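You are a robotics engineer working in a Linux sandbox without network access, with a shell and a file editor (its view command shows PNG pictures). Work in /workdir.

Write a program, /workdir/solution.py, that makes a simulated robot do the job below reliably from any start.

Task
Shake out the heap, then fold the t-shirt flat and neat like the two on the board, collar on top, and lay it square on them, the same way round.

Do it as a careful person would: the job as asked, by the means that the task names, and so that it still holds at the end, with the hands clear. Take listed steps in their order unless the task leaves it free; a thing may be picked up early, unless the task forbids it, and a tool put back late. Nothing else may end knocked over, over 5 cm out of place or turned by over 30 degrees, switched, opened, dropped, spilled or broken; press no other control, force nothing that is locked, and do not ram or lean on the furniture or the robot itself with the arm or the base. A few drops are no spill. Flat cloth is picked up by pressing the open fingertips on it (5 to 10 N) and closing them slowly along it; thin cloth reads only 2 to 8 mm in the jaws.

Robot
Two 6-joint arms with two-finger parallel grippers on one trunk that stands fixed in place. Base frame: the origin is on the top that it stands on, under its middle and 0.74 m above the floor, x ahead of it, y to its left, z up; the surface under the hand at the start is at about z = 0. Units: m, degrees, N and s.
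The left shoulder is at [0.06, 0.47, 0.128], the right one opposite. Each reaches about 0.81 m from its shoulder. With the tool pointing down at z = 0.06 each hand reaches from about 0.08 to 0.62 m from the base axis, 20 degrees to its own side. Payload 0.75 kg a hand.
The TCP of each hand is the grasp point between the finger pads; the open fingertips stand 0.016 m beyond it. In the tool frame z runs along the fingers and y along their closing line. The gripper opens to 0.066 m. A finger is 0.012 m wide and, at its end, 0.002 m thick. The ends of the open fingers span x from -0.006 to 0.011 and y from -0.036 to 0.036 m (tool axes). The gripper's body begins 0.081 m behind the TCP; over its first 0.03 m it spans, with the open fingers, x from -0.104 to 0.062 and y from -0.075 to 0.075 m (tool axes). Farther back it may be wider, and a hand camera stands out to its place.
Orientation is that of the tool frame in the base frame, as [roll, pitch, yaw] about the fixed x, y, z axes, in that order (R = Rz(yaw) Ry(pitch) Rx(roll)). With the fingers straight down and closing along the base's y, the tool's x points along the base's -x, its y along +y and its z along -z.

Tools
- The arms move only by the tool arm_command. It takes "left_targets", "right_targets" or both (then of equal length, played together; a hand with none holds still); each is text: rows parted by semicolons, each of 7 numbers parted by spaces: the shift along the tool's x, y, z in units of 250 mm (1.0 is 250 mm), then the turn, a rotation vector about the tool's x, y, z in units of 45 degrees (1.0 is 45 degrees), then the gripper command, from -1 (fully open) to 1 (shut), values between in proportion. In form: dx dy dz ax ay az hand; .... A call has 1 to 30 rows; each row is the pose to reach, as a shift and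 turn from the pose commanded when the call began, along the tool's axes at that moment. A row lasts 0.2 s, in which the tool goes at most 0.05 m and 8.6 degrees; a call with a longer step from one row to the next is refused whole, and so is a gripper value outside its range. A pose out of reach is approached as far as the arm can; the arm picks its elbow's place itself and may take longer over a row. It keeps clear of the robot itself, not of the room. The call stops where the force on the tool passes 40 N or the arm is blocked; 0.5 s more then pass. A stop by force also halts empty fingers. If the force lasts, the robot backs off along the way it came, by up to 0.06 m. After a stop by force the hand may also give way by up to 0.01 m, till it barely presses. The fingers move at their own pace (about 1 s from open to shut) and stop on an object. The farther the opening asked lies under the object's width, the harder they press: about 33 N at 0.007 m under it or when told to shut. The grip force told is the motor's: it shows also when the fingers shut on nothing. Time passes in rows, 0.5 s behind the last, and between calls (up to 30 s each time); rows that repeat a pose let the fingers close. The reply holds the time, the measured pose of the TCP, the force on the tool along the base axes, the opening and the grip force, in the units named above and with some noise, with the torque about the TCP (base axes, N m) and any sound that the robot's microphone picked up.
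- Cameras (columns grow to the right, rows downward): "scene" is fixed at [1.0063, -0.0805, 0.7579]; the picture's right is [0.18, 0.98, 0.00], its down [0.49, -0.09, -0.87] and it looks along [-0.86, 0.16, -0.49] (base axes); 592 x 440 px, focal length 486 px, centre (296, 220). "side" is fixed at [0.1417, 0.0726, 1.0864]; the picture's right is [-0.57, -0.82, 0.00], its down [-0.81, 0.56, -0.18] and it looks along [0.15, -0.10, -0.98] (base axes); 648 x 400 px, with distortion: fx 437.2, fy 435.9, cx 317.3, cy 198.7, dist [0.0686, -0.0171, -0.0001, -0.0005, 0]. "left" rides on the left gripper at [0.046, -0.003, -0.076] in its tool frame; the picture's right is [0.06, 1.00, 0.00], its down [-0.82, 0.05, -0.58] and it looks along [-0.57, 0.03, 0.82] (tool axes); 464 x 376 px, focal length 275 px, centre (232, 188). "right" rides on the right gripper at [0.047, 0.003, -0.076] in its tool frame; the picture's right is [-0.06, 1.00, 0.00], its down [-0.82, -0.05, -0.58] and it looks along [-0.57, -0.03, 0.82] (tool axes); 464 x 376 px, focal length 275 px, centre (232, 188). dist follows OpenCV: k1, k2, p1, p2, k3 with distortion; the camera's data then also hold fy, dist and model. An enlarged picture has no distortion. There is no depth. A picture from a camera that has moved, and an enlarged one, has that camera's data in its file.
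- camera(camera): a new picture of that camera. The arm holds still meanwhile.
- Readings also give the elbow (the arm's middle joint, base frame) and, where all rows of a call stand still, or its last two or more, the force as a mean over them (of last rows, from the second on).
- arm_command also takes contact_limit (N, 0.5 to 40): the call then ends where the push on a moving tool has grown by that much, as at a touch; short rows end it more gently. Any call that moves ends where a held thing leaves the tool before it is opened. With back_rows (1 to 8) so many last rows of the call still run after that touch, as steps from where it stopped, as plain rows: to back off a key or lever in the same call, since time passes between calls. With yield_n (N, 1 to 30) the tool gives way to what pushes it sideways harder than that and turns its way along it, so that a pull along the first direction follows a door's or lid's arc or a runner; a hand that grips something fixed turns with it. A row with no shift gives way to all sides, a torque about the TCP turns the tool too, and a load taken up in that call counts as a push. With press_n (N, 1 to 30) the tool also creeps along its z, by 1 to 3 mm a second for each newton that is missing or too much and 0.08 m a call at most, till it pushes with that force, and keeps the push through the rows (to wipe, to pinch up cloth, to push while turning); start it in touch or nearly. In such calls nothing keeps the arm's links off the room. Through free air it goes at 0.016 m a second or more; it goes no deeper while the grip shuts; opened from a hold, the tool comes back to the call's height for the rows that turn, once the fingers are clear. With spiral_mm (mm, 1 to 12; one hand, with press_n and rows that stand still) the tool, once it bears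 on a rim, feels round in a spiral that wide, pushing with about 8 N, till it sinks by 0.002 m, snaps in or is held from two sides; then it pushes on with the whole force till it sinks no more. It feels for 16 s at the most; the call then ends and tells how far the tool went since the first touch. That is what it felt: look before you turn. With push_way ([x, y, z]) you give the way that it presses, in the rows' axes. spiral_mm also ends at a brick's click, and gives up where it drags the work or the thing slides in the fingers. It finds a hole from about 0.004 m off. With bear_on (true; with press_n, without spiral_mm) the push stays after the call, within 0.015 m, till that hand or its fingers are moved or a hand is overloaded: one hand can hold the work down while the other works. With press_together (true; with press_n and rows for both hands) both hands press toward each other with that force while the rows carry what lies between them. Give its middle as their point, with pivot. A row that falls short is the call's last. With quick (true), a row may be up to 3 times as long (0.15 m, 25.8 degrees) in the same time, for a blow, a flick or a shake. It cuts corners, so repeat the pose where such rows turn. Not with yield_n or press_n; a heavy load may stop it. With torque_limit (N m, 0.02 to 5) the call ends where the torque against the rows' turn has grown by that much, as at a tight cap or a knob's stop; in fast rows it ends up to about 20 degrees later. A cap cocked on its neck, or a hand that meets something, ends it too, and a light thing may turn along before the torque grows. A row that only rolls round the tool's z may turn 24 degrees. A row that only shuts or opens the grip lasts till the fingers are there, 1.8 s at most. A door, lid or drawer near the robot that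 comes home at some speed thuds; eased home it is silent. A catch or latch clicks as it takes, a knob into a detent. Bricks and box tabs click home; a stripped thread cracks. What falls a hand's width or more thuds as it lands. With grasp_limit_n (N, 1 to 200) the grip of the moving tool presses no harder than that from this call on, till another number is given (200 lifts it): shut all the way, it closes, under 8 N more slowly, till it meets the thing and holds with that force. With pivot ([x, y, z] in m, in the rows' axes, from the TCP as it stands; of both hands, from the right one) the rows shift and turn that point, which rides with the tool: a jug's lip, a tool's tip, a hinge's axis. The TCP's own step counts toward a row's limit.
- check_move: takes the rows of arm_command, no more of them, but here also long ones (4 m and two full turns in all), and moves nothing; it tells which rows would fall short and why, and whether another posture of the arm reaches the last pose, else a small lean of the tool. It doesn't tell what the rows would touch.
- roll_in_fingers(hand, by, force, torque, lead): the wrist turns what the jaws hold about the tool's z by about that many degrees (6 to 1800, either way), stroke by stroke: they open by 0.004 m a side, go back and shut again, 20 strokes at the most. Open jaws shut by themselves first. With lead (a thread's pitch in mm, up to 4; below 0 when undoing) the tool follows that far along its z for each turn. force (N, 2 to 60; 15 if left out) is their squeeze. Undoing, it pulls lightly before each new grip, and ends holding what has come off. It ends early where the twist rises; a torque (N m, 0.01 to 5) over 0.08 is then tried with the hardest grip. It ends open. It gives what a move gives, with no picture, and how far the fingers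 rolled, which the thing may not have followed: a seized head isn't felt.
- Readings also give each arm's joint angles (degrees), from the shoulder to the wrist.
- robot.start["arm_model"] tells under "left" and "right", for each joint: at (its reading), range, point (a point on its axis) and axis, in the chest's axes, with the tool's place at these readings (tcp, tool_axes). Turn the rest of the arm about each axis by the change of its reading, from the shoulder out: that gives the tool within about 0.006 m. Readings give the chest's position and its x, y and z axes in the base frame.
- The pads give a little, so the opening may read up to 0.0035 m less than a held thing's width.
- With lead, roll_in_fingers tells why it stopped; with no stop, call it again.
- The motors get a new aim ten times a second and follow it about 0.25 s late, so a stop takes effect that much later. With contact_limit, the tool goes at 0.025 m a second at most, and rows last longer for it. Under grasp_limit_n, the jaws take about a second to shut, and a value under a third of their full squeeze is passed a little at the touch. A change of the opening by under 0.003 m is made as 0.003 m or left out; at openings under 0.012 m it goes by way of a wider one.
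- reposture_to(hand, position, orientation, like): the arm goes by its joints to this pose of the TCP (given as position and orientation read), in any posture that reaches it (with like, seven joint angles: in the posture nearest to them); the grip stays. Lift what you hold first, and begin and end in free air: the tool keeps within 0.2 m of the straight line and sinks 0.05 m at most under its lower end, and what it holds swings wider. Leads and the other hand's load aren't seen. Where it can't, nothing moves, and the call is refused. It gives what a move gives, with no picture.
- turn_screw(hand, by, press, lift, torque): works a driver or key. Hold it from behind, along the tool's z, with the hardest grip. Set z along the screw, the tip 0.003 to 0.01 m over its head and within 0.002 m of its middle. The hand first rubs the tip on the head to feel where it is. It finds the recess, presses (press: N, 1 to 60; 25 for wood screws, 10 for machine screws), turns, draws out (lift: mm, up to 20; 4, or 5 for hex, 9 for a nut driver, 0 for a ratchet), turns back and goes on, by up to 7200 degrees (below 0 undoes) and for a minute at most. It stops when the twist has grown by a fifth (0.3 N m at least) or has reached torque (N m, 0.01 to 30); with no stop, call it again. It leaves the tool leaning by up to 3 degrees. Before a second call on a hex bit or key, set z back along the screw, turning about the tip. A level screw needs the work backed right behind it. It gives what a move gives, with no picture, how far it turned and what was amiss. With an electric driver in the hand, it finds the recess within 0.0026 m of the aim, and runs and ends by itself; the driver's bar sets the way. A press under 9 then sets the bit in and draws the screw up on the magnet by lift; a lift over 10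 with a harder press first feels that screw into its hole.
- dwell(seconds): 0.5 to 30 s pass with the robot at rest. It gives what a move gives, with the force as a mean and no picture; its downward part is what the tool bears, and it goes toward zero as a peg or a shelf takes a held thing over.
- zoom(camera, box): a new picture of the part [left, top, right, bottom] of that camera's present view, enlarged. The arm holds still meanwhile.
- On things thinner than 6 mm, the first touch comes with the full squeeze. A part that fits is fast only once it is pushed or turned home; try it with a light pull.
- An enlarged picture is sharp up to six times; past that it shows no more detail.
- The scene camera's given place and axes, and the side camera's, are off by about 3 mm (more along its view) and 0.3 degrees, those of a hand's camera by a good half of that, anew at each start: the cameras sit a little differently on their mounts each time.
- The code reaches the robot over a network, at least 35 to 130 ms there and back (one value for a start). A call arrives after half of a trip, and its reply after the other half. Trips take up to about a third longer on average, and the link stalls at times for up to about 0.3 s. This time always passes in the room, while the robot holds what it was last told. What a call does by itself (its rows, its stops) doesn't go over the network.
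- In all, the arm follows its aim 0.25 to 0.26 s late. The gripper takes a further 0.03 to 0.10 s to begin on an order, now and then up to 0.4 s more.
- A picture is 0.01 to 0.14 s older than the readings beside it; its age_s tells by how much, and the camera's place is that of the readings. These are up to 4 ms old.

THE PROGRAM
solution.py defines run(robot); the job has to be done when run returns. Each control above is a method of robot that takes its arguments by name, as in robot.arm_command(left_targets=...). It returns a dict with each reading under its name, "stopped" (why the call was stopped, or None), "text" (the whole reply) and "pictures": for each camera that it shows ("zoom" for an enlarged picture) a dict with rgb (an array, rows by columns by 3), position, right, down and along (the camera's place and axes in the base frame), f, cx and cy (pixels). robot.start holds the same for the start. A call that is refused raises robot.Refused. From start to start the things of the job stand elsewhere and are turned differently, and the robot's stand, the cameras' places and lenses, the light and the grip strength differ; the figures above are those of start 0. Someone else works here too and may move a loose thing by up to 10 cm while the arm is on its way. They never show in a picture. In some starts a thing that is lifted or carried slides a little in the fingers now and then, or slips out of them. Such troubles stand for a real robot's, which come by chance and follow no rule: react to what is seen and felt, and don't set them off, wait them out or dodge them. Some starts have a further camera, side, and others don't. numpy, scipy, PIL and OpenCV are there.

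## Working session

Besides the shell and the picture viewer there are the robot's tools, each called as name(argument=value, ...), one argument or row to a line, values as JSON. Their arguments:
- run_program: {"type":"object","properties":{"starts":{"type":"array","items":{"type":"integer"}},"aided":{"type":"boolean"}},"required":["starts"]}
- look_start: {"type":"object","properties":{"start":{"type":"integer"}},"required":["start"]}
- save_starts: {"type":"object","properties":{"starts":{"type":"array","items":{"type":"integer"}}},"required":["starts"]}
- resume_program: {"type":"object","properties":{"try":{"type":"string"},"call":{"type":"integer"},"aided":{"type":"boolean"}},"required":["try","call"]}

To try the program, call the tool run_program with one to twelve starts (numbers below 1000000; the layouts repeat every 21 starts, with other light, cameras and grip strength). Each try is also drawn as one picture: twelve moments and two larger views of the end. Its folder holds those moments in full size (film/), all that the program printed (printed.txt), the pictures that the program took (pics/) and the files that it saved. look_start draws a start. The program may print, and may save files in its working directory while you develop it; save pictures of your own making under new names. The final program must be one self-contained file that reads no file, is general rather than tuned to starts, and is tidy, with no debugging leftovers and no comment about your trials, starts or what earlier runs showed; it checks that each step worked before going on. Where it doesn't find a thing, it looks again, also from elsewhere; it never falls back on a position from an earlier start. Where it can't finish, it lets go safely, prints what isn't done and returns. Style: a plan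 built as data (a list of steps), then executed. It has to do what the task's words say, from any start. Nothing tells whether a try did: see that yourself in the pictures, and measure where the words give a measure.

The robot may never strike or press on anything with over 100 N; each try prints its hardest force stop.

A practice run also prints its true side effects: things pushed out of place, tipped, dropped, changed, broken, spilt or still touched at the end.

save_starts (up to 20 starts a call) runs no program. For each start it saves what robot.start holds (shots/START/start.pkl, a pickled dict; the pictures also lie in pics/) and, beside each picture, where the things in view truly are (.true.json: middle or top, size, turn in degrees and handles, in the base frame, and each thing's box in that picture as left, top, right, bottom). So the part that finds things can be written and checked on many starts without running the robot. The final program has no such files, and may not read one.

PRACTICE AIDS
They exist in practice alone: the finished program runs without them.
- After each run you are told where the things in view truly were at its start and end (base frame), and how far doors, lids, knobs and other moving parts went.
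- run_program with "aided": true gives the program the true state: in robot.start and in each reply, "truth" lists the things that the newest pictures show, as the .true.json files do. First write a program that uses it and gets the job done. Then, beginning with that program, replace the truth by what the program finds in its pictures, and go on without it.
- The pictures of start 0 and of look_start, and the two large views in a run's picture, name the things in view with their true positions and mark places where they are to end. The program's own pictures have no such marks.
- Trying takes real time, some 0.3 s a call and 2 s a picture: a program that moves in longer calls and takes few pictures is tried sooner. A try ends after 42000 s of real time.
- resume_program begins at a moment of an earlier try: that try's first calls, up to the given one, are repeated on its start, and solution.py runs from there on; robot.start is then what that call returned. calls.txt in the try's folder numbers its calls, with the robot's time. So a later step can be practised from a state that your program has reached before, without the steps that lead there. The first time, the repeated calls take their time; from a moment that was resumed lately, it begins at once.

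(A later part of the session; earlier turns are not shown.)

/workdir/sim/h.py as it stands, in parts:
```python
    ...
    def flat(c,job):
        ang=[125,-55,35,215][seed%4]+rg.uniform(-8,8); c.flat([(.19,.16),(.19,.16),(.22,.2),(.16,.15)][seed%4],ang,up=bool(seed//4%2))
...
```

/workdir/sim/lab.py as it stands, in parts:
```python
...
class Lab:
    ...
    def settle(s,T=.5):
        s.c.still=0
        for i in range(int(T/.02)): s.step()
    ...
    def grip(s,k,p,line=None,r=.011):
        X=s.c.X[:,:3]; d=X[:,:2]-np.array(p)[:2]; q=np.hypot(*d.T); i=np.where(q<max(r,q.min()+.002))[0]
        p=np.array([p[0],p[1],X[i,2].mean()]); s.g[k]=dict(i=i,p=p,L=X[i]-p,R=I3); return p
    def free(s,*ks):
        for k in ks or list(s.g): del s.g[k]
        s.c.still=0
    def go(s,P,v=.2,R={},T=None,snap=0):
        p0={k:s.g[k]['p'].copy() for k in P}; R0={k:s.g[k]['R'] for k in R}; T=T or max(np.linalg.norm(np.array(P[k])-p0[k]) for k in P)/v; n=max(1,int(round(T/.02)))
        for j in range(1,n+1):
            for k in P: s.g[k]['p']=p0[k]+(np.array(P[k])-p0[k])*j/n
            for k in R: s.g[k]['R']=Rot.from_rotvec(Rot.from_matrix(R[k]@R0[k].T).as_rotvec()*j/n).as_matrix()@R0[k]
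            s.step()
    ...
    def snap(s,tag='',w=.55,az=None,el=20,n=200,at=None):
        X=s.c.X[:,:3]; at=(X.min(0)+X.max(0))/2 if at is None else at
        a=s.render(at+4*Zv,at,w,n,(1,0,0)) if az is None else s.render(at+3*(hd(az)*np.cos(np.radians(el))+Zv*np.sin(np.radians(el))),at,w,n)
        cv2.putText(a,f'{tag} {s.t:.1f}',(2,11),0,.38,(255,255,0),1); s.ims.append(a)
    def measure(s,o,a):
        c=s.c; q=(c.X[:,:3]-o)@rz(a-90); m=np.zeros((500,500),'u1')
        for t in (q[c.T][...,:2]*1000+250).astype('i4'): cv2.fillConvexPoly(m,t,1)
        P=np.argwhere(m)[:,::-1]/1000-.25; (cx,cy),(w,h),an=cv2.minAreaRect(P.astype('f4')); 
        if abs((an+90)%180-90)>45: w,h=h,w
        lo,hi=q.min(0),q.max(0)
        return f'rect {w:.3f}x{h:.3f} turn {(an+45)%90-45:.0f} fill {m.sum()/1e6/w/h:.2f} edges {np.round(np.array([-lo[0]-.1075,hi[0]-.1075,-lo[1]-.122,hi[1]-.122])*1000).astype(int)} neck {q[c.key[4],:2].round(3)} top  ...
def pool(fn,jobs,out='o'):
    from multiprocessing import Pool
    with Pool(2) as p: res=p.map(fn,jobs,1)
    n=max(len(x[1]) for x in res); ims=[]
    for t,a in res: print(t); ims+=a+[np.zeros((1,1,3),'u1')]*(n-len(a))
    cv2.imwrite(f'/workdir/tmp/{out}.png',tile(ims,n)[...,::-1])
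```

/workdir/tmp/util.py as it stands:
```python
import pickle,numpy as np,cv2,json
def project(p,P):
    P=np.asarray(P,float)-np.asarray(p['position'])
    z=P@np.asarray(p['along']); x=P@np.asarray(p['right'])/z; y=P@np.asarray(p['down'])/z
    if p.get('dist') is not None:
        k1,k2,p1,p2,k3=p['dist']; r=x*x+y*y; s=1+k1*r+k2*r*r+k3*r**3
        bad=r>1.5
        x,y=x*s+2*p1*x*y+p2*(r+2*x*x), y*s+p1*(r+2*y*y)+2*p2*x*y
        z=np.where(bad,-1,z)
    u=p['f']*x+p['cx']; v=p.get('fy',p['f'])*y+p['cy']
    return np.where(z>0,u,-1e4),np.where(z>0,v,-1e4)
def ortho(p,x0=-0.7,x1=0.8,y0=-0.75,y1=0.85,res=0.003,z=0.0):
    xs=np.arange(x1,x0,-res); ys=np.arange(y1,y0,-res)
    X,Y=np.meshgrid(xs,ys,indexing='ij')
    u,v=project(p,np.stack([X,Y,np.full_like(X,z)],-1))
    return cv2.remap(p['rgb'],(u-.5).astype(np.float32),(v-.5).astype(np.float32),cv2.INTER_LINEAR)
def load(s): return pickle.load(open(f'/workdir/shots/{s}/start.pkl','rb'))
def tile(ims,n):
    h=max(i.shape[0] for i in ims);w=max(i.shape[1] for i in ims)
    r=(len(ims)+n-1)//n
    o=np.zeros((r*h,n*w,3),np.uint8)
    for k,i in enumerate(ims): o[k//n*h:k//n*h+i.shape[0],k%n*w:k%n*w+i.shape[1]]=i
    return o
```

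```bash
cd /workdir; cat sim/cloth.py
```

```text
import numpy as np
from jit import jit
# shirt pattern: s across, t from hem
PAT = dict(hw=0.168, L=0.44, neck=0.054, sh=0.405, pit=0.28, tipu=(0.265, 0.355), tipl=(0.212, 0.255))
def mesh(h=0.018, double=True, P=PAT):
    nx = int(round(P['hw'] / h)) * 2; na = int(round(P['pit'] / h)); nb = int(round((P['sh'] - P['pit']) / h)); ns = max(3, int(round(0.09 / h)))
    ids = {}; uv = []; tris = []; tside = []; tuv = []
    def vid(key, p):
        if key not in ids: ids[key] = len(uv); uv.append(p)
        return ids[key]
    for side in ((0, 1) if double else (0,)):
        def body(i, j):
            s = (2 * i / nx - 1) * P['hw']; a = abs(s)
            top = P['L'] - (P['L'] - P['sh']) * (a - P['neck']) / (P['hw'] - P['neck']) if a >= P['neck'] else P['L'] - (0.045 if side == 0 and double else 0.018) * np.sqrt(1 - (a / P['neck']) ** 2)
            t = P['pit'] * j / na if j <= na else P['pit'] + (top - P['pit']) * (j - na) / nb
            seam = (i in (0, nx) and j <= na) or (j == na + nb and a >= P['neck'] - 1e-6)
            return vid(('b', i, j, 0 if seam else side), (s, t))
        def slv(sg, i, j):
            if i == 0: return body(nx if sg > 0 else 0, na + j)
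            a = np.array([P['hw'], P['pit'] + (P['sh'] - P['pit']) * j / nb]); b = np.array(P['tipl']) + (np.array(P['tipu']) - P['tipl']) * j / nb
            p = a + (b - a) * i / ns
            return vid(('s', sg, i, j, 0 if j in (0, nb) else side), (sg * p[0], p[1]))
        def quad(a, b, c, d, k):
            for t in ([(a, b, c), (a, c, d)] if k % 2 else [(a, b, d), (b, c, d)]): tris.append(t); tside.append(side)
        for i in range(nx):
            for j in range(na + nb): quad(body(i, j), body(i + 1, j), body(i + 1, j + 1), body(i, j + 1), i + j + 1)
        for sg in (-1, 1):
            for i in range(ns):
                for j in range(nb): quad(slv(sg, i, j), slv(sg, i + 1, j), slv(sg, i + 1, j + 1), slv(sg, i, j + 1), i + j + (ns + nb) % 2 + 1)
    uv = np.array(uv); T = np.array(tris); tside = np.array(tside)
    u, v = uv[T[:, 1]] - uv[T[:, 0]], uv[T[:, 2]] - uv[T[:, 0]]
    fl = ((u[:, 0] * v[:, 1] - u[:, 1] * v[:, 0]) < 0) != (tside == 1); T[fl] = T[fl][:, ::-1]
    lay = np.zeros(len(uv)); lay[np.unique(T[tside == 0])] += 1; lay[np.unique(T[tside == 1])] -= 1
    key = [ids['b', 0, 0, 0], ids['b', nx, 0, 0], ids['s', -1, ns, nb, 0], ids['s', 1, ns, nb, 0], ids['b', nx // 2, na + nb, int(double)]]
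    return uv, T, tside, lay if double else lay * 0, key
broad = jit('''
def broad(X:'v',V:'v',T:'i',nt:int,TE:'i',E:'i',own:'i',LO:'v',HI:'v',head:'i',nxt:'i',ent:'i',stamp:'i',CP:'i',cap:int,UV:'v',vm:'v',tau:float,rad:float,cell:float):
    for i in range(8192): head[i]=-1
    ne=0
    nc=0
    ic=1.0/cell
    v0=vm[0]
    for t in range(nt):
        a=T[3*t]
        b=T[3*t+1]
        c=T[3*t+2]
        lo=min(min(X[a],X[b]),X[c])
        hi=max(max(X[a],X[b]),X[c])
        lo=lo+min(min(min(V[a],V[b]),V[c])-v0,0.0)*tau-rad*0.5
        hi=hi+max(max(max(V[a],V[b]),V[c])-v0,0.0)*tau+rad*0.5
        hi=min(hi,lo+0.1)
        LO[t]=lo
        HI[t]=hi
        stamp[t]=-1
        for ix in range(floor(vx(lo)*ic),floor(vx(hi)*ic)+1):
          for iy in range(floor(vy(lo)*ic),floor(vy(hi)*ic)+1):
            for iz in range(floor(vz(lo)*ic),floor(vz(hi)*ic)+1):
                k=(ix*331+iy*23+iz*2477)&8191
                e=head[k]
                while e>=0:
                    u=ent[e]
                    e=nxt[e]
                    if u==t or stamp[u]==t: continue
                    stamp[u]=t
                    if anylt(hi,LO[u]) or anylt(HI[u],lo): continue
                    if nc>cap-20: continue
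                    for w in range(2):
                        p=t
                        q=u
                        if w:
                            p=u
                            q=t
                        for j in range(3):
                            v=T[3*p+j]
                            if own[v]!=p or v==T[3*q] or v==T[3*q+1] or v==T[3*q+2]: continue
                            m=(V[v]-v0)*tau
                            if anylt(X[v]+max(m,0.0)+rad*0.5,LO[q]) or anylt(HI[q],X[v]+min(m,0.0)-rad*0.5): continue
                            CP[5*nc]=0
                            CP[5*nc+1]=v
                            CP[5*nc+2]=T[3*q]
                            CP[5*nc+3]=T[3*q+1]
                            CP[5*nc+4]=T[3*q+2]
                            nc+=1
                    for j in range(3):
                        e1=TE[3*t+j]
                        if e1<0: continue
                        a=E[2*e1]
                        b=E[2*e1+1]
                        l1=min(X[a],X[b])+min(min(V[a],V[b])-v0,0.0)*tau-rad
                        h1=max(X[a],X[b])+max(max(V[a],V[b])-v0,0.0)*tau+rad
                        for jj in range(3):
                            e2=TE[3*u+jj]
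                            if e2<0: continue
                            c=E[2*e2]
                            d=E[2*e2+1]
                            if a==c or a==d or b==c or b==d: continue
                            if anylt(h1,min(X[c],X[d])+min(min(V[c],V[d])-v0,0.0)*tau) or anylt(max(X[c],X[d])+max(max(V[c],V[d])-v0,0.0)*tau,l1): continue
                            CP[5*nc]=1
                            CP[5*nc+1]=a
                            CP[5*nc+2]=b
                            CP[5*nc+3]=c
                            CP[5*nc+4]=d
                            nc+=1
                if ne<400000:
                    ent[ne]=t
                    nxt[ne]=head[k]
                    head[k]=ne
                    ne+=1
    return nc
''')
narrow = jit('''
def narrow(X:'v',V:'v',CP:'i',nc:int,CI:'i',CW:'v',CN:'v',UV:'v',tau:float,th:float,mar:float):
    n=0
    for k in range(nc):
        a=CP[5*k+1]
        b=CP[5*k+2]
        c=CP[5*k+3]
        d=CP[5*k+4]
        if CP[5*k]==0:
            u=X[c]-X[b]
            v=X[d]-X[b]
            r=X[a]-X[b]
            uu=dot(u,u)
            uv=dot(u,v)
            vv=dot(v,v)
            ru=dot(r,u)
            rv=dot(r,v)
            de=1.0/(uu*vv-uv*uv+1e-16)
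            s=(ru*vv-rv*uv)*de
            t=(rv*uu-ru*uv)*de
            if s<-0.12 or t<-0.12 or s+t>1.12: continue
            nn=r-u*s-v*t
            s=max(s,0.0)
            t=max(t,0.0)
            de=1.0/max(s+t,1.0)
            s*=de
            t*=de
            w=vec(1.0,s+t-1.0,-s,-t)
            nn=r-u*s-v*t
        else:
            u=X[b]-X[a]
            v=X[d]-X[c]
            r=X[a]-X[c]
            uu=dot(u,u)
            uv=dot(u,v)
            vv=dot(v,v)
            de=uu*vv-uv*uv
            if de<0.02*uu*vv: continue
            ru=dot(r,u)
            rv=dot(r,v)
            de=1.0/de
            s=(uv*rv-vv*ru)*de
            if s<0.02 or s>0.98: continue
            t=(uu*rv-uv*ru)*de
            if t<0.02 or t>0.98: continue
            w=vec(1.0-s,s,t-1.0,-t)
            nn=r+u*s-v*t
        dd=sqrt(dot(nn,nn))
        if dd<0.00025: continue
        nn=nn/dd
        vn=dot(nn,V[a]*vx(w)+V[b]*vy(w)+V[c]*vz(w)+V[d]*vw(w))
        if dd+min(vn,0.0)*tau>th+mar: continue
        CI[4*n]=a
        CI[4*n+1]=b
        CI[4*n+2]=c
        CI[4*n+3]=d
        CW[n]=w
        CN[n]=vec(vx(nn),vy(nn),vz(nn),min(th,dd+0.0002))
        n+=1
    return n
''')
sub = jit('''
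def sub(X:'v',P:'v',V:'v',W:'f',n:int,E:'i',EL:'v',ne:int,B:'i',BK:'v',nb:int,CI:'i',CW:'v',CN:'v',nc:int,AI:'i',AV:'v',na:int,TI:'i',TD:'f',ntet:int,
        GZ:'f',PN:'v',steps:int,dt:float,drag:float,damp:float,kb:float,mu:float,mug:float):
    g=vec(0.0,0.0,-9.81)*dt
    xy=vec(1.0,1.0,0.0)
    idt=1.0/dt
    for it in range(steps):
        for i in range(n):
            P[i]=X[i]
            X[i]+=(V[i]*drag+g)*dt
        for k in range(na): X[AI[k]]=P[AI[k]]+AV[k]*dt
        for k in range(ntet):
            x0=X[TI[k]]
            for i in range(n):
                d=X[i]-x0
                l=dot(d,d)
                m=TD[k*n+i]
                if l>m*m and W[i]>0.0: X[i]=x0+d*(m/sqrt(l))
        for k in range(nb):
            a=B[4*k]
            b=B[4*k+1]
            c=B[4*k+2]
            e=B[4*k+3]
            w=BK[k]
            x0=X[a]
            d=(X[b]-x0)*vy(w)+(X[c]-x0)*vz(w)+(X[e]-x0)*vw(w)
            x0=P[a]
            d=d*kb+(d-(P[b]-x0)*vy(w)-(P[c]-x0)*vz(w)-(P[e]-x0)*vw(w))*damp
            X[a]-=d*vx(w)*W[a]
            X[b]-=d*vy(w)*W[b]
            X[c]-=d*vz(w)*W[c]
            X[e]-=d*vw(w)*W[e]
        for k in range(ne):
            a=E[2*k]
            b=E[2*k+1]
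            d=X[a]-X[b]
            l=sqrt(dot(d,d))+1e-9
            w=EL[k]
            m=l-vx(w)
            if m<0.0: m*=vz(w)
            else: m*=vy(w)
            d*=(m+0.15*vy(w)*dot(d,d-P[a]+P[b])/l)/(l*(W[a]+W[b]+1e-9))
            X[a]-=d*W[a]
            X[b]+=d*W[b]
        for k in range(nc):
            a=CI[4*k]
            b=CI[4*k+1]
            c=CI[4*k+2]
            e=CI[4*k+3]
            w=CW[k]
            nn=CN[k]
            x0=X[a]
            d=(X[b]-x0)*vy(w)+(X[c]-x0)*vz(w)+(X[e]-x0)*vw(w)
            m=vw(nn)-dot(d,nn)
            if m<=0.0: continue
            x0=P[a]
            d-=(P[b]-x0)*vy(w)+(P[c]-x0)*vz(w)+(P[e]-x0)*vw(w)
            nn*=vec(1.0,1.0,1.0)
            d-=nn*dot(d,nn)
            d=nn*m-d*min(1.0,mu*m/(sqrt(dot(d,d))+1e-12))
            u=w*vec(W[a],W[b],W[c],W[e])
            l=u*w
            d/=vx(l)+vy(l)+vz(l)+vw(l)+0.02
            X[a]+=d*vx(u)
            X[b]+=d*vy(u)
            X[c]+=d*vz(u)
            X[e]+=d*vw(u)
        for i in range(n):
            x0=X[i]
            nn=PN[i]
            m=GZ[i]-dot(x0,nn)
            if m>0.0 and W[i]>0.0:
                d=x0-P[i]
                d-=nn*dot(d,nn)
                x0+=nn*m-d*min(1.0,mug*m/(sqrt(dot(d,d))+1e-12))
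                X[i]=x0
            V[i]=(x0-P[i])*idt
    return 0
''')
# nearest obstacle plane per vertex. boxes: centre, (cos,sin,0), half sizes, (radius of rounding)
obst = jit('''
def obst(X:'v',n:int,O:'v',no:int,GZ:'f',PN:'v',th:float):
    for i in range(n):
        best=9.0
        x=X[i]
        bn=vec(0.0,0.0,1.0)
        for k in range(no):
            r=x-O[5*k]
            q=vec(dot(r,O[5*k+1]),dot(r,O[5*k+2]),dot(r,O[5*k+3]))
            h=O[5*k+4]
            rad=vw(h)
            d=(q-max(min(q,h),-h))*vec(1.0,1.0,1.0)
            l=sqrt(dot(d,d))
            if l-rad>=best: continue
            if l<1e-6:
                e=h-abs(q)
                d=vec(0.0,0.0,1.0)
                l=-vz(e)
                if -vx(e)>l:
                    l=-vx(e)
                    d=vec(vx(q)/(abs(vx(q))+1e-12),0.0,0.0)
                if -vy(e)>l:
                    l=-vy(e)
                    d=vec(0.0,vy(q)/(abs(vy(q))+1e-12),0.0)
            else: d=d/l
            best=l-rad
            bn=O[5*k+1]*vx(d)+O[5*k+2]*vy(d)+O[5*k+3]*vz(d)
        PN[i]=bn
        GZ[i]=dot(x,bn)+min(th-best,0.0004)
    return 0
''')
def v4(a):
    a = np.asarray(a, 'f4'); o = np.zeros(a.shape[:-1] + (4,), 'f4'); o[..., :a.shape[-1]] = a; return o
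class Cloth:
    def __init__(s, h=0.018, double=True, bend=0.02, mu=0.5, mug=0.5, th=0.0025, shear=0.25, comp=0.05):
        s.uv, T, s.tside, s.lay, s.key = mesh(h, double); s.T = np.ascontiguousarray(T, 'i4'); n = s.n = len(s.uv); s.h = h; s.double = double
        s.mu, s.mug, s.th, s.bend = mu, mug, th, bend
        ed = {}
        for t, tri in enumerate(T):
            for j in range(3): ed.setdefault(tuple(sorted((tri[j], tri[(j + 1) % 3]))), []).append((t, j))
        keys = list(ed); np.random.RandomState(0).shuffle(keys); s.E = np.array(keys, 'i4'); s.TE = -np.ones((len(T), 3), 'i4'); B = []; K = []
        for e, k in enumerate(keys):
            l = ed[k]; s.TE[l[0]] = e
            if len(l) == 2 and s.tside[l[0][0]] == s.tside[l[1][0]]:
                q = [*k] + [T[t][(j + 2) % 3] for t, j in l]; w = np.linalg.svd(np.vstack([np.ones(4), s.uv[q].T]))[2][-1]; B.append(q); K.append(w)
        s.B = np.array(B, 'i4'); s.BK = np.array(K, 'f4')
        d = s.uv[s.E[:, 0]] - s.uv[s.E[:, 1]]; L = np.linalg.norm(d, axis=1); diag = np.abs(d).min(1) > 0.45 * np.abs(d).max(1)
        s.EL = v4(np.stack([L, np.where(diag, shear, 1.0), np.where(diag, comp * shear, comp)], 1))
        s.own = np.zeros(n, 'i4'); s.own[T.ravel()] = np.repeat(np.arange(len(T)), 3)
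        z = lambda *a: np.zeros(a, 'f4'); zi = lambda *a: np.zeros(a, 'i4'); s.cap = 300000
        s.X, s.P, s.V, s.PN, s.GZ = z(n, 4), z(n, 4), z(n, 4), z(n, 4), z(n); s.W = np.ones(n, 'f4'); s.UV = v4(s.uv)
        s.LO, s.HI, s.head, s.nxt, s.ent, s.stamp = z(len(T), 4), z(len(T), 4), zi(8192), zi(400000), zi(400000), zi(len(T))
        s.CP, s.CI, s.CW, s.CN = zi(s.cap * 5), zi(s.cap * 4), z(s.cap, 4), z(s.cap, 4); s.O = z(0, 5, 4); s.still = 0
    def flat(s, c=(0, 0), ang=0, up=True):
        a = np.radians(ang); e = np.array([np.cos(a), np.sin(a)]); r = np.array([e[1], -e[0]]) * (1 if up else -1)
        s.X[:, :2] = np.array(c) + np.outer(s.uv[:, 1] - 0.22, e) + np.outer(s.uv[:, 0], r); s.X[:, 2] = 0.004 + s.lay * 0.0013 * (1 if up else -1); s.V[:] = 0; s.still = 0
    def boxes(s, bs):
        s.O = np.array([[[*c, 0], [*R[:, 0], 0], [*R[:, 1], 0], [*R[:, 2], 0], [*h, r]] for c, R, h, r in bs], 'f4')
    def step(s, ai=None, target=None, tet=(), T=0.02, dt=0.001, inner=4):
        if ai is None or not len(ai):
            if s.still > 12: return
            ai = np.zeros(0, 'i4'); av = np.zeros((0, 4), 'f4')
        else: ai = np.asarray(ai, 'i4'); av = v4((target - s.X[ai, :3]) / T); s.still = 0
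        s.W[:] = 1; s.W[ai] = 0
        TI = np.array([t[0] for t in tet], 'i4'); TD = np.array([t[1] for t in tet], 'f4')
        X0 = s.X.copy(); vm = s.V.mean(0, keepdims=True)
        nc = 0 if getattr(s,'ghost',0) else broad(s.X, s.V, s.T, len(s.T), s.TE, s.E, s.own, s.LO, s.HI, s.head, s.nxt, s.ent, s.stamp, s.CP, s.cap, s.UV, vm, T, s.th + 0.002, s.h * 1.7)
        for i in range(round(T / dt / inner)):
            m = narrow(s.X, s.V, s.CP, nc, s.CI, s.CW, s.CN, s.UV, inner * dt, s.th, 0.0008)
            obst(s.X, s.n, s.O, len(s.O), s.GZ, s.PN, s.th / 2)
            sub(s.X, s.P, s.V, s.W, s.n, s.E, s.EL, len(s.E), s.B, s.BK, len(s.B), s.CI, s.CW, s.CN, m, ai, av, len(ai), TI, TD, len(TI), s.GZ, s.PN, inner, dt, 1 - 1.5 * dt, 0.06, s.bend, s.mu, s.mug)
        s.stat = nc, m
        s.still = s.still + 1 if np.percentile(np.abs(s.X - X0).max(1), 98) < 0.012 * T else 0
raster = jit('''
def raster(Q:'v',T:'i',nt:int,Z:'f',ID:'i',BA:'v',w:int,h:int):
    for t in range(nt):
        a=Q[T[3*t]]
        b=Q[T[3*t+1]]
        c=Q[T[3*t+2]]
        if vz(min(min(a,b),c))<=0.0: continue
        lo=max(min(min(a,b),c),0.0)
        hi=min(max(max(a,b),c),vec(w-1,h-1,0.0))
        u=b-a
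        v=c-a
        de=vx(u)*vy(v)-vy(u)*vx(v)
        if abs(de)<1e-9 or vx(lo)>w or vy(lo)>h: continue
        de=1.0/de
        for y in range(floor(vy(lo)),floor(vy(hi))+1):
            for x in range(floor(vx(lo)),floor(vx(hi))+1):
                px=x+0.5-vx(a)
                py=y+0.5-vy(a)
                s=(px*vy(v)-py*vx(v))*de
                r=(py*vx(u)-px*vy(u))*de
                if s<0.0 or r<0.0 or s+r>1.0: continue
                z=vz(a+u*s+v*r)
                k=y*w+x
                if z>Z[k]:
                    Z[k]=z
                    ID[k]=t
                    BA[k]=vec(1.0-s-r,s,r)
    return 0
''')
```

View /workdir/tmp/m.png

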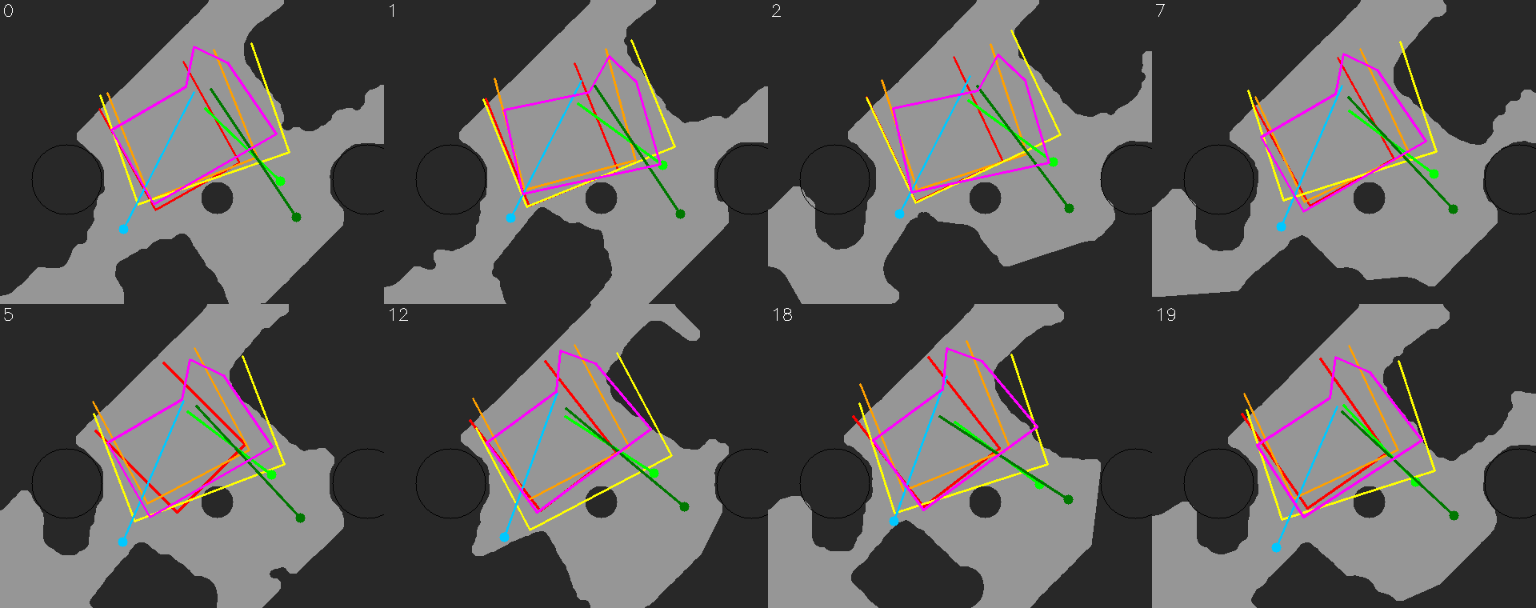

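```bash
cd /workdir/sim; cat > l2.py <<'E'
from lab import *
def rx(d,ks='ab'): return {k:Rot.from_euler('x',d,degrees=True).as_matrix() for k in ks}
def ry(d,ks='ab'): return {k:Rot.from_euler('y',d,degrees=True).as_matrix() for k in ks}
def zlay(L,t0=.195,t1=-.212,W=.105,run=.04,snap=True):
    a=L.grip('a',[W,t0]); b=L.grip('b',[W,t1])
    P=lambda x,z:{'a':[x,a[1]+.002,z],'b':[x,b[1]-.002,z]}
    L.go(P(0,.25),.3); L.go(P(0,.42),.3); L.settle(.4)
    if snap: L.snap('hang',az=200)
    L.go(P(.065+run,.40),.15); L.go(P(.065+run,.365),.1); L.settle(.2)
    L.go(P(-W,2*W+.005),.15)
    L.go(P(0,W*1.3),.15,ry(30)); L.go(P(W,.02),.15,ry(70)); L.free(); L.settle(.5); L.snap('zlaid',w=.5)
def clay(L,s=.093,t=.19,n=.42,F=.225):
    """hold at collar corners; final: held line at y=+t, fold at y=t-F"""
    a=L.grip('a',[-s,t]); b=L.grip('b',[s,t])
    P=lambda y,z:{'a':[-s-.002,y,z],'b':[s+.002,y,z]}
    L.go(P(t-.1,.25),.25); L.go(P(t-.1,n+.02),.25); L.settle(.4); L.snap('hang2',az=250)
    L.go(P(t+.01,n+.01),.12); L.settle(.2); L.go(P(t-.02,n-.02),.1); L.go(P(t-F,F+.005),.15)
    L.go(P(t-F/2,F*.65),.15,rx(-30)); L.snap('mid2',az=10); L.go(P(t,.025),.15,rx(-70)); L.free(); L.settle(.5); L.snap('claid',w=.4)
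def flip(L,h,t=-.012,s=.093):
    a=L.grip('a',[-s,t]); b=L.grip('b',[s,t])
    P=lambda y,z:{'a':[-s-.002,y,z],'b':[s+.002,y,z]}
    L.go(P(t-h*.5,h),.15); L.go(P(t-.22,h),.15); L.snap('mid2',az=10); L.go(P(t-.33,h),.15,rx(30)); L.snap('mid2',az=10); L.go(P(t-.46,.02),.15,rx(70)); L.free(); L.settle(.5); L.snap('flipped',w=.4)
def centre(L):
    X=L.c.X; c=(np.percentile(X[:,:2],1,0)+np.percentile(X[:,:2],99,0))/2; X[:,:2]-=c
def one(j):
    m,k=j; t0=time.time(); L=Lab(**k); L.c.flat((0,0),90,True); L.settle(.3)
    if m=='M1': zlay(L); clay(L)
    if m=='M2': zlay(L); flip(L,.1)
    if m=='M3': clay(L,.14,.18); zlay(L,.19,-.03)
    centre(L); np.save(f"/workdir/sim/b_{m}_{k['Lg']}.npy",L.c.X); L.snap('free',w=.4,az=40,el=30); L.snap('free',w=.4,az=220,el=30)
    return f'{j} wall={time.time()-t0:.0f} t={L.t:.0f} {L.measure(np.zeros(3),90)}',L.ims
if __name__=='__main__': pool(one,[(m,dict(Lg=g)) for m in('M1','M2','M3') for g in (.014,.025)])
E
python l2.py
```

```text
('M1', {'Lg': 0.014}) wall=14 t=16 rect 0.289x0.229 turn 0 fill 0.85 edges [ 37  37 -12  -3] neck [-0.008  0.088] top 0.032
('M1', {'Lg': 0.025}) wall=13 t=16 rect 0.352x0.239 turn -4 fill 0.81 edges [ 70  75 -11   4] neck [-0.016  0.1  ] top 0.024
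('M2', {'Lg': 0.014}) wall=13 t=12 rect 0.225x0.229 turn -0 fill 0.87 edges [  6   4 -14  -1] neck [-0.021  0.104] top 0.033
('M2', {'Lg': 0.025}) wall=12 t=12 rect 0.230x0.229 turn -4 fill 0.87 edges [ 6  5 -9  3] neck [-0.015  0.106] top 0.027
('M3', {'Lg': 0.014}) wall=14 t=16 rect 0.233x0.328 turn 6 fill 0.80 edges [ 0 24 43 49] neck [-0.015  0.167] top 0.027
('M3', {'Lg': 0.025}) wall=13 t=16 rect 0.233x0.366 turn 6 fill 0.80 edges [ 3 22 63 59] neck [-0.007  0.177] top 0.035
```

View /workdir/tmp/o.png

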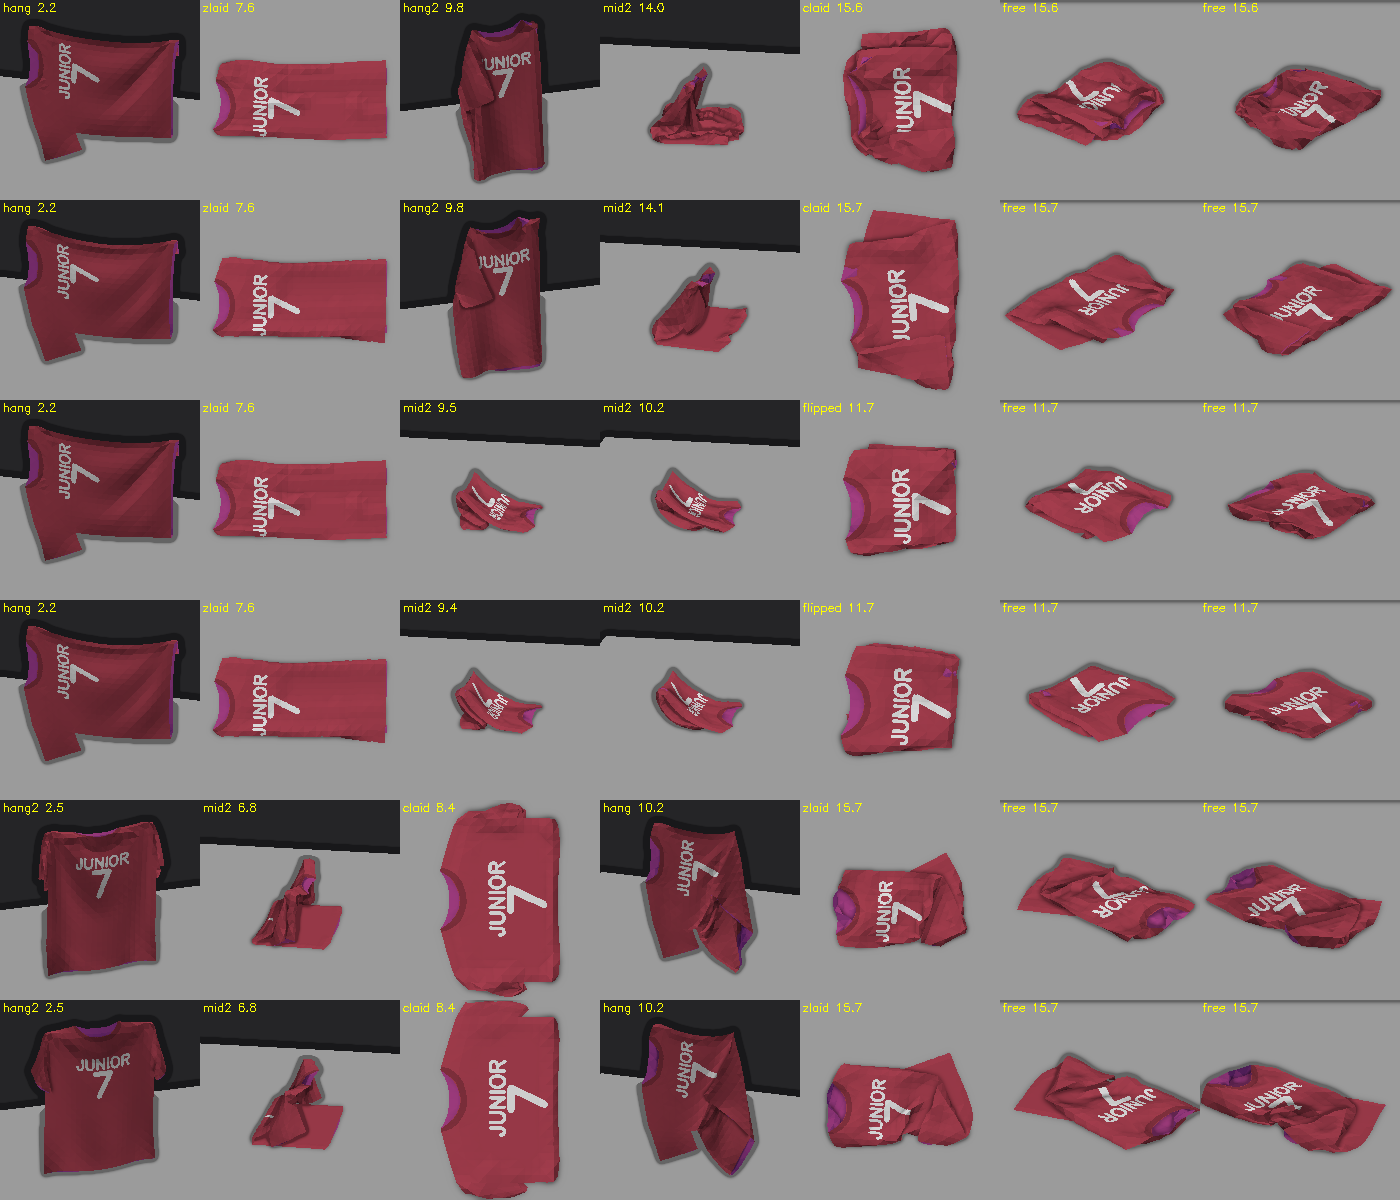

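```bash
cd /workdir/sim; cat > l3.py <<'E'
from lab import *
def one(j):
    m,g,k=j; t0=time.time(); L=Lab(Lg=g,pile=(0,0,90),**k); X=np.load(f'/workdir/sim/b_M2_{g}.npy'); L.c.X[:]=X
    lo,hi=np.percentile(X[:,:2],1,0),np.percentile(X[:,:2],99,0)
    if m=='corner': q=np.array([lo[0]+.015,lo[1]+.015]); d=np.array([1,1])/2**.5*.40
    if m=='mid': q=np.array([0,lo[1]+.012]); d=np.array([0,.36])
    if m=='cside': q=np.array([lo[0]+.015,lo[1]+.015]); d=np.array([0,.36])
    if m=='third': q=np.array([lo[0]+.06,lo[1]+.012]); d=np.array([.13,.36])
    L.c.X[:,:2]+=d; L.settle(.1); L.grip('a',q+d); z=.075
    P=lambda f,z:{'a':[*(q+d*f),z]}; A=dict(w=.6,at=np.array([*d*.4,0]),n=220)
    L.go(P(.85,z),.12); L.snap(m,**A); L.go(P(.55,z),.12); L.snap(m,**A);  L.snap(m,az=-40,el=25,**A); L.go(P(.25,z),.12); L.snap(m,**A); L.go(P(0,.062),.12); L.free(); L.settle(.5); L.snap('end',w=.4,at=np.zeros(3),n=220); L.snap('end',w=.4,az=-40,el=30,n=220)
    return f'{j} wall={time.time()-t0:.0f} t={L.t:.0f} {L.measure(np.zeros(3),90)}',L.ims
if __name__=='__main__': pool(one,[(m,g,{}) for m in('corner','mid','third') for g in (.014,.025)])
E
python l3.py
```

```text
('corner', 0.014, {}) wall=8 t=4 rect 0.233x0.211 turn 0 fill 0.78 edges [-19  37 -55  22] neck [-0.015  0.131] top 0.087
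('corner', 0.025, {}) wall=8 t=4 rect 0.241x0.225 turn -11 fill 0.82 edges [-16  33   9   0] neck [0.009 0.101] top 0.086
('mid', 0.014, {}) wall=8 t=4 rect 0.210x0.214 turn -6 fill 0.74 edges [ -7   3 -60  37] neck [-0.019  0.136] top 0.091
('mid', 0.025, {}) wall=8 t=4 rect 0.206x0.189 turn -10 fill 0.77 edges [ -13    2 -108   64] neck [0.006 0.148] top 0.090
('third', 0.014, {}) wall=8 t=4 rect 0.212x0.208 turn -0 fill 0.75 edges [ 12 -15 -71  35] neck [-0.075  0.146] top 0.092
('third', 0.025, {}) wall=8 t=4 rect 0.217x0.215 turn 7 fill 0.81 edges [  0   8 -65  32] neck [-0.021  0.134] top 0.084
```

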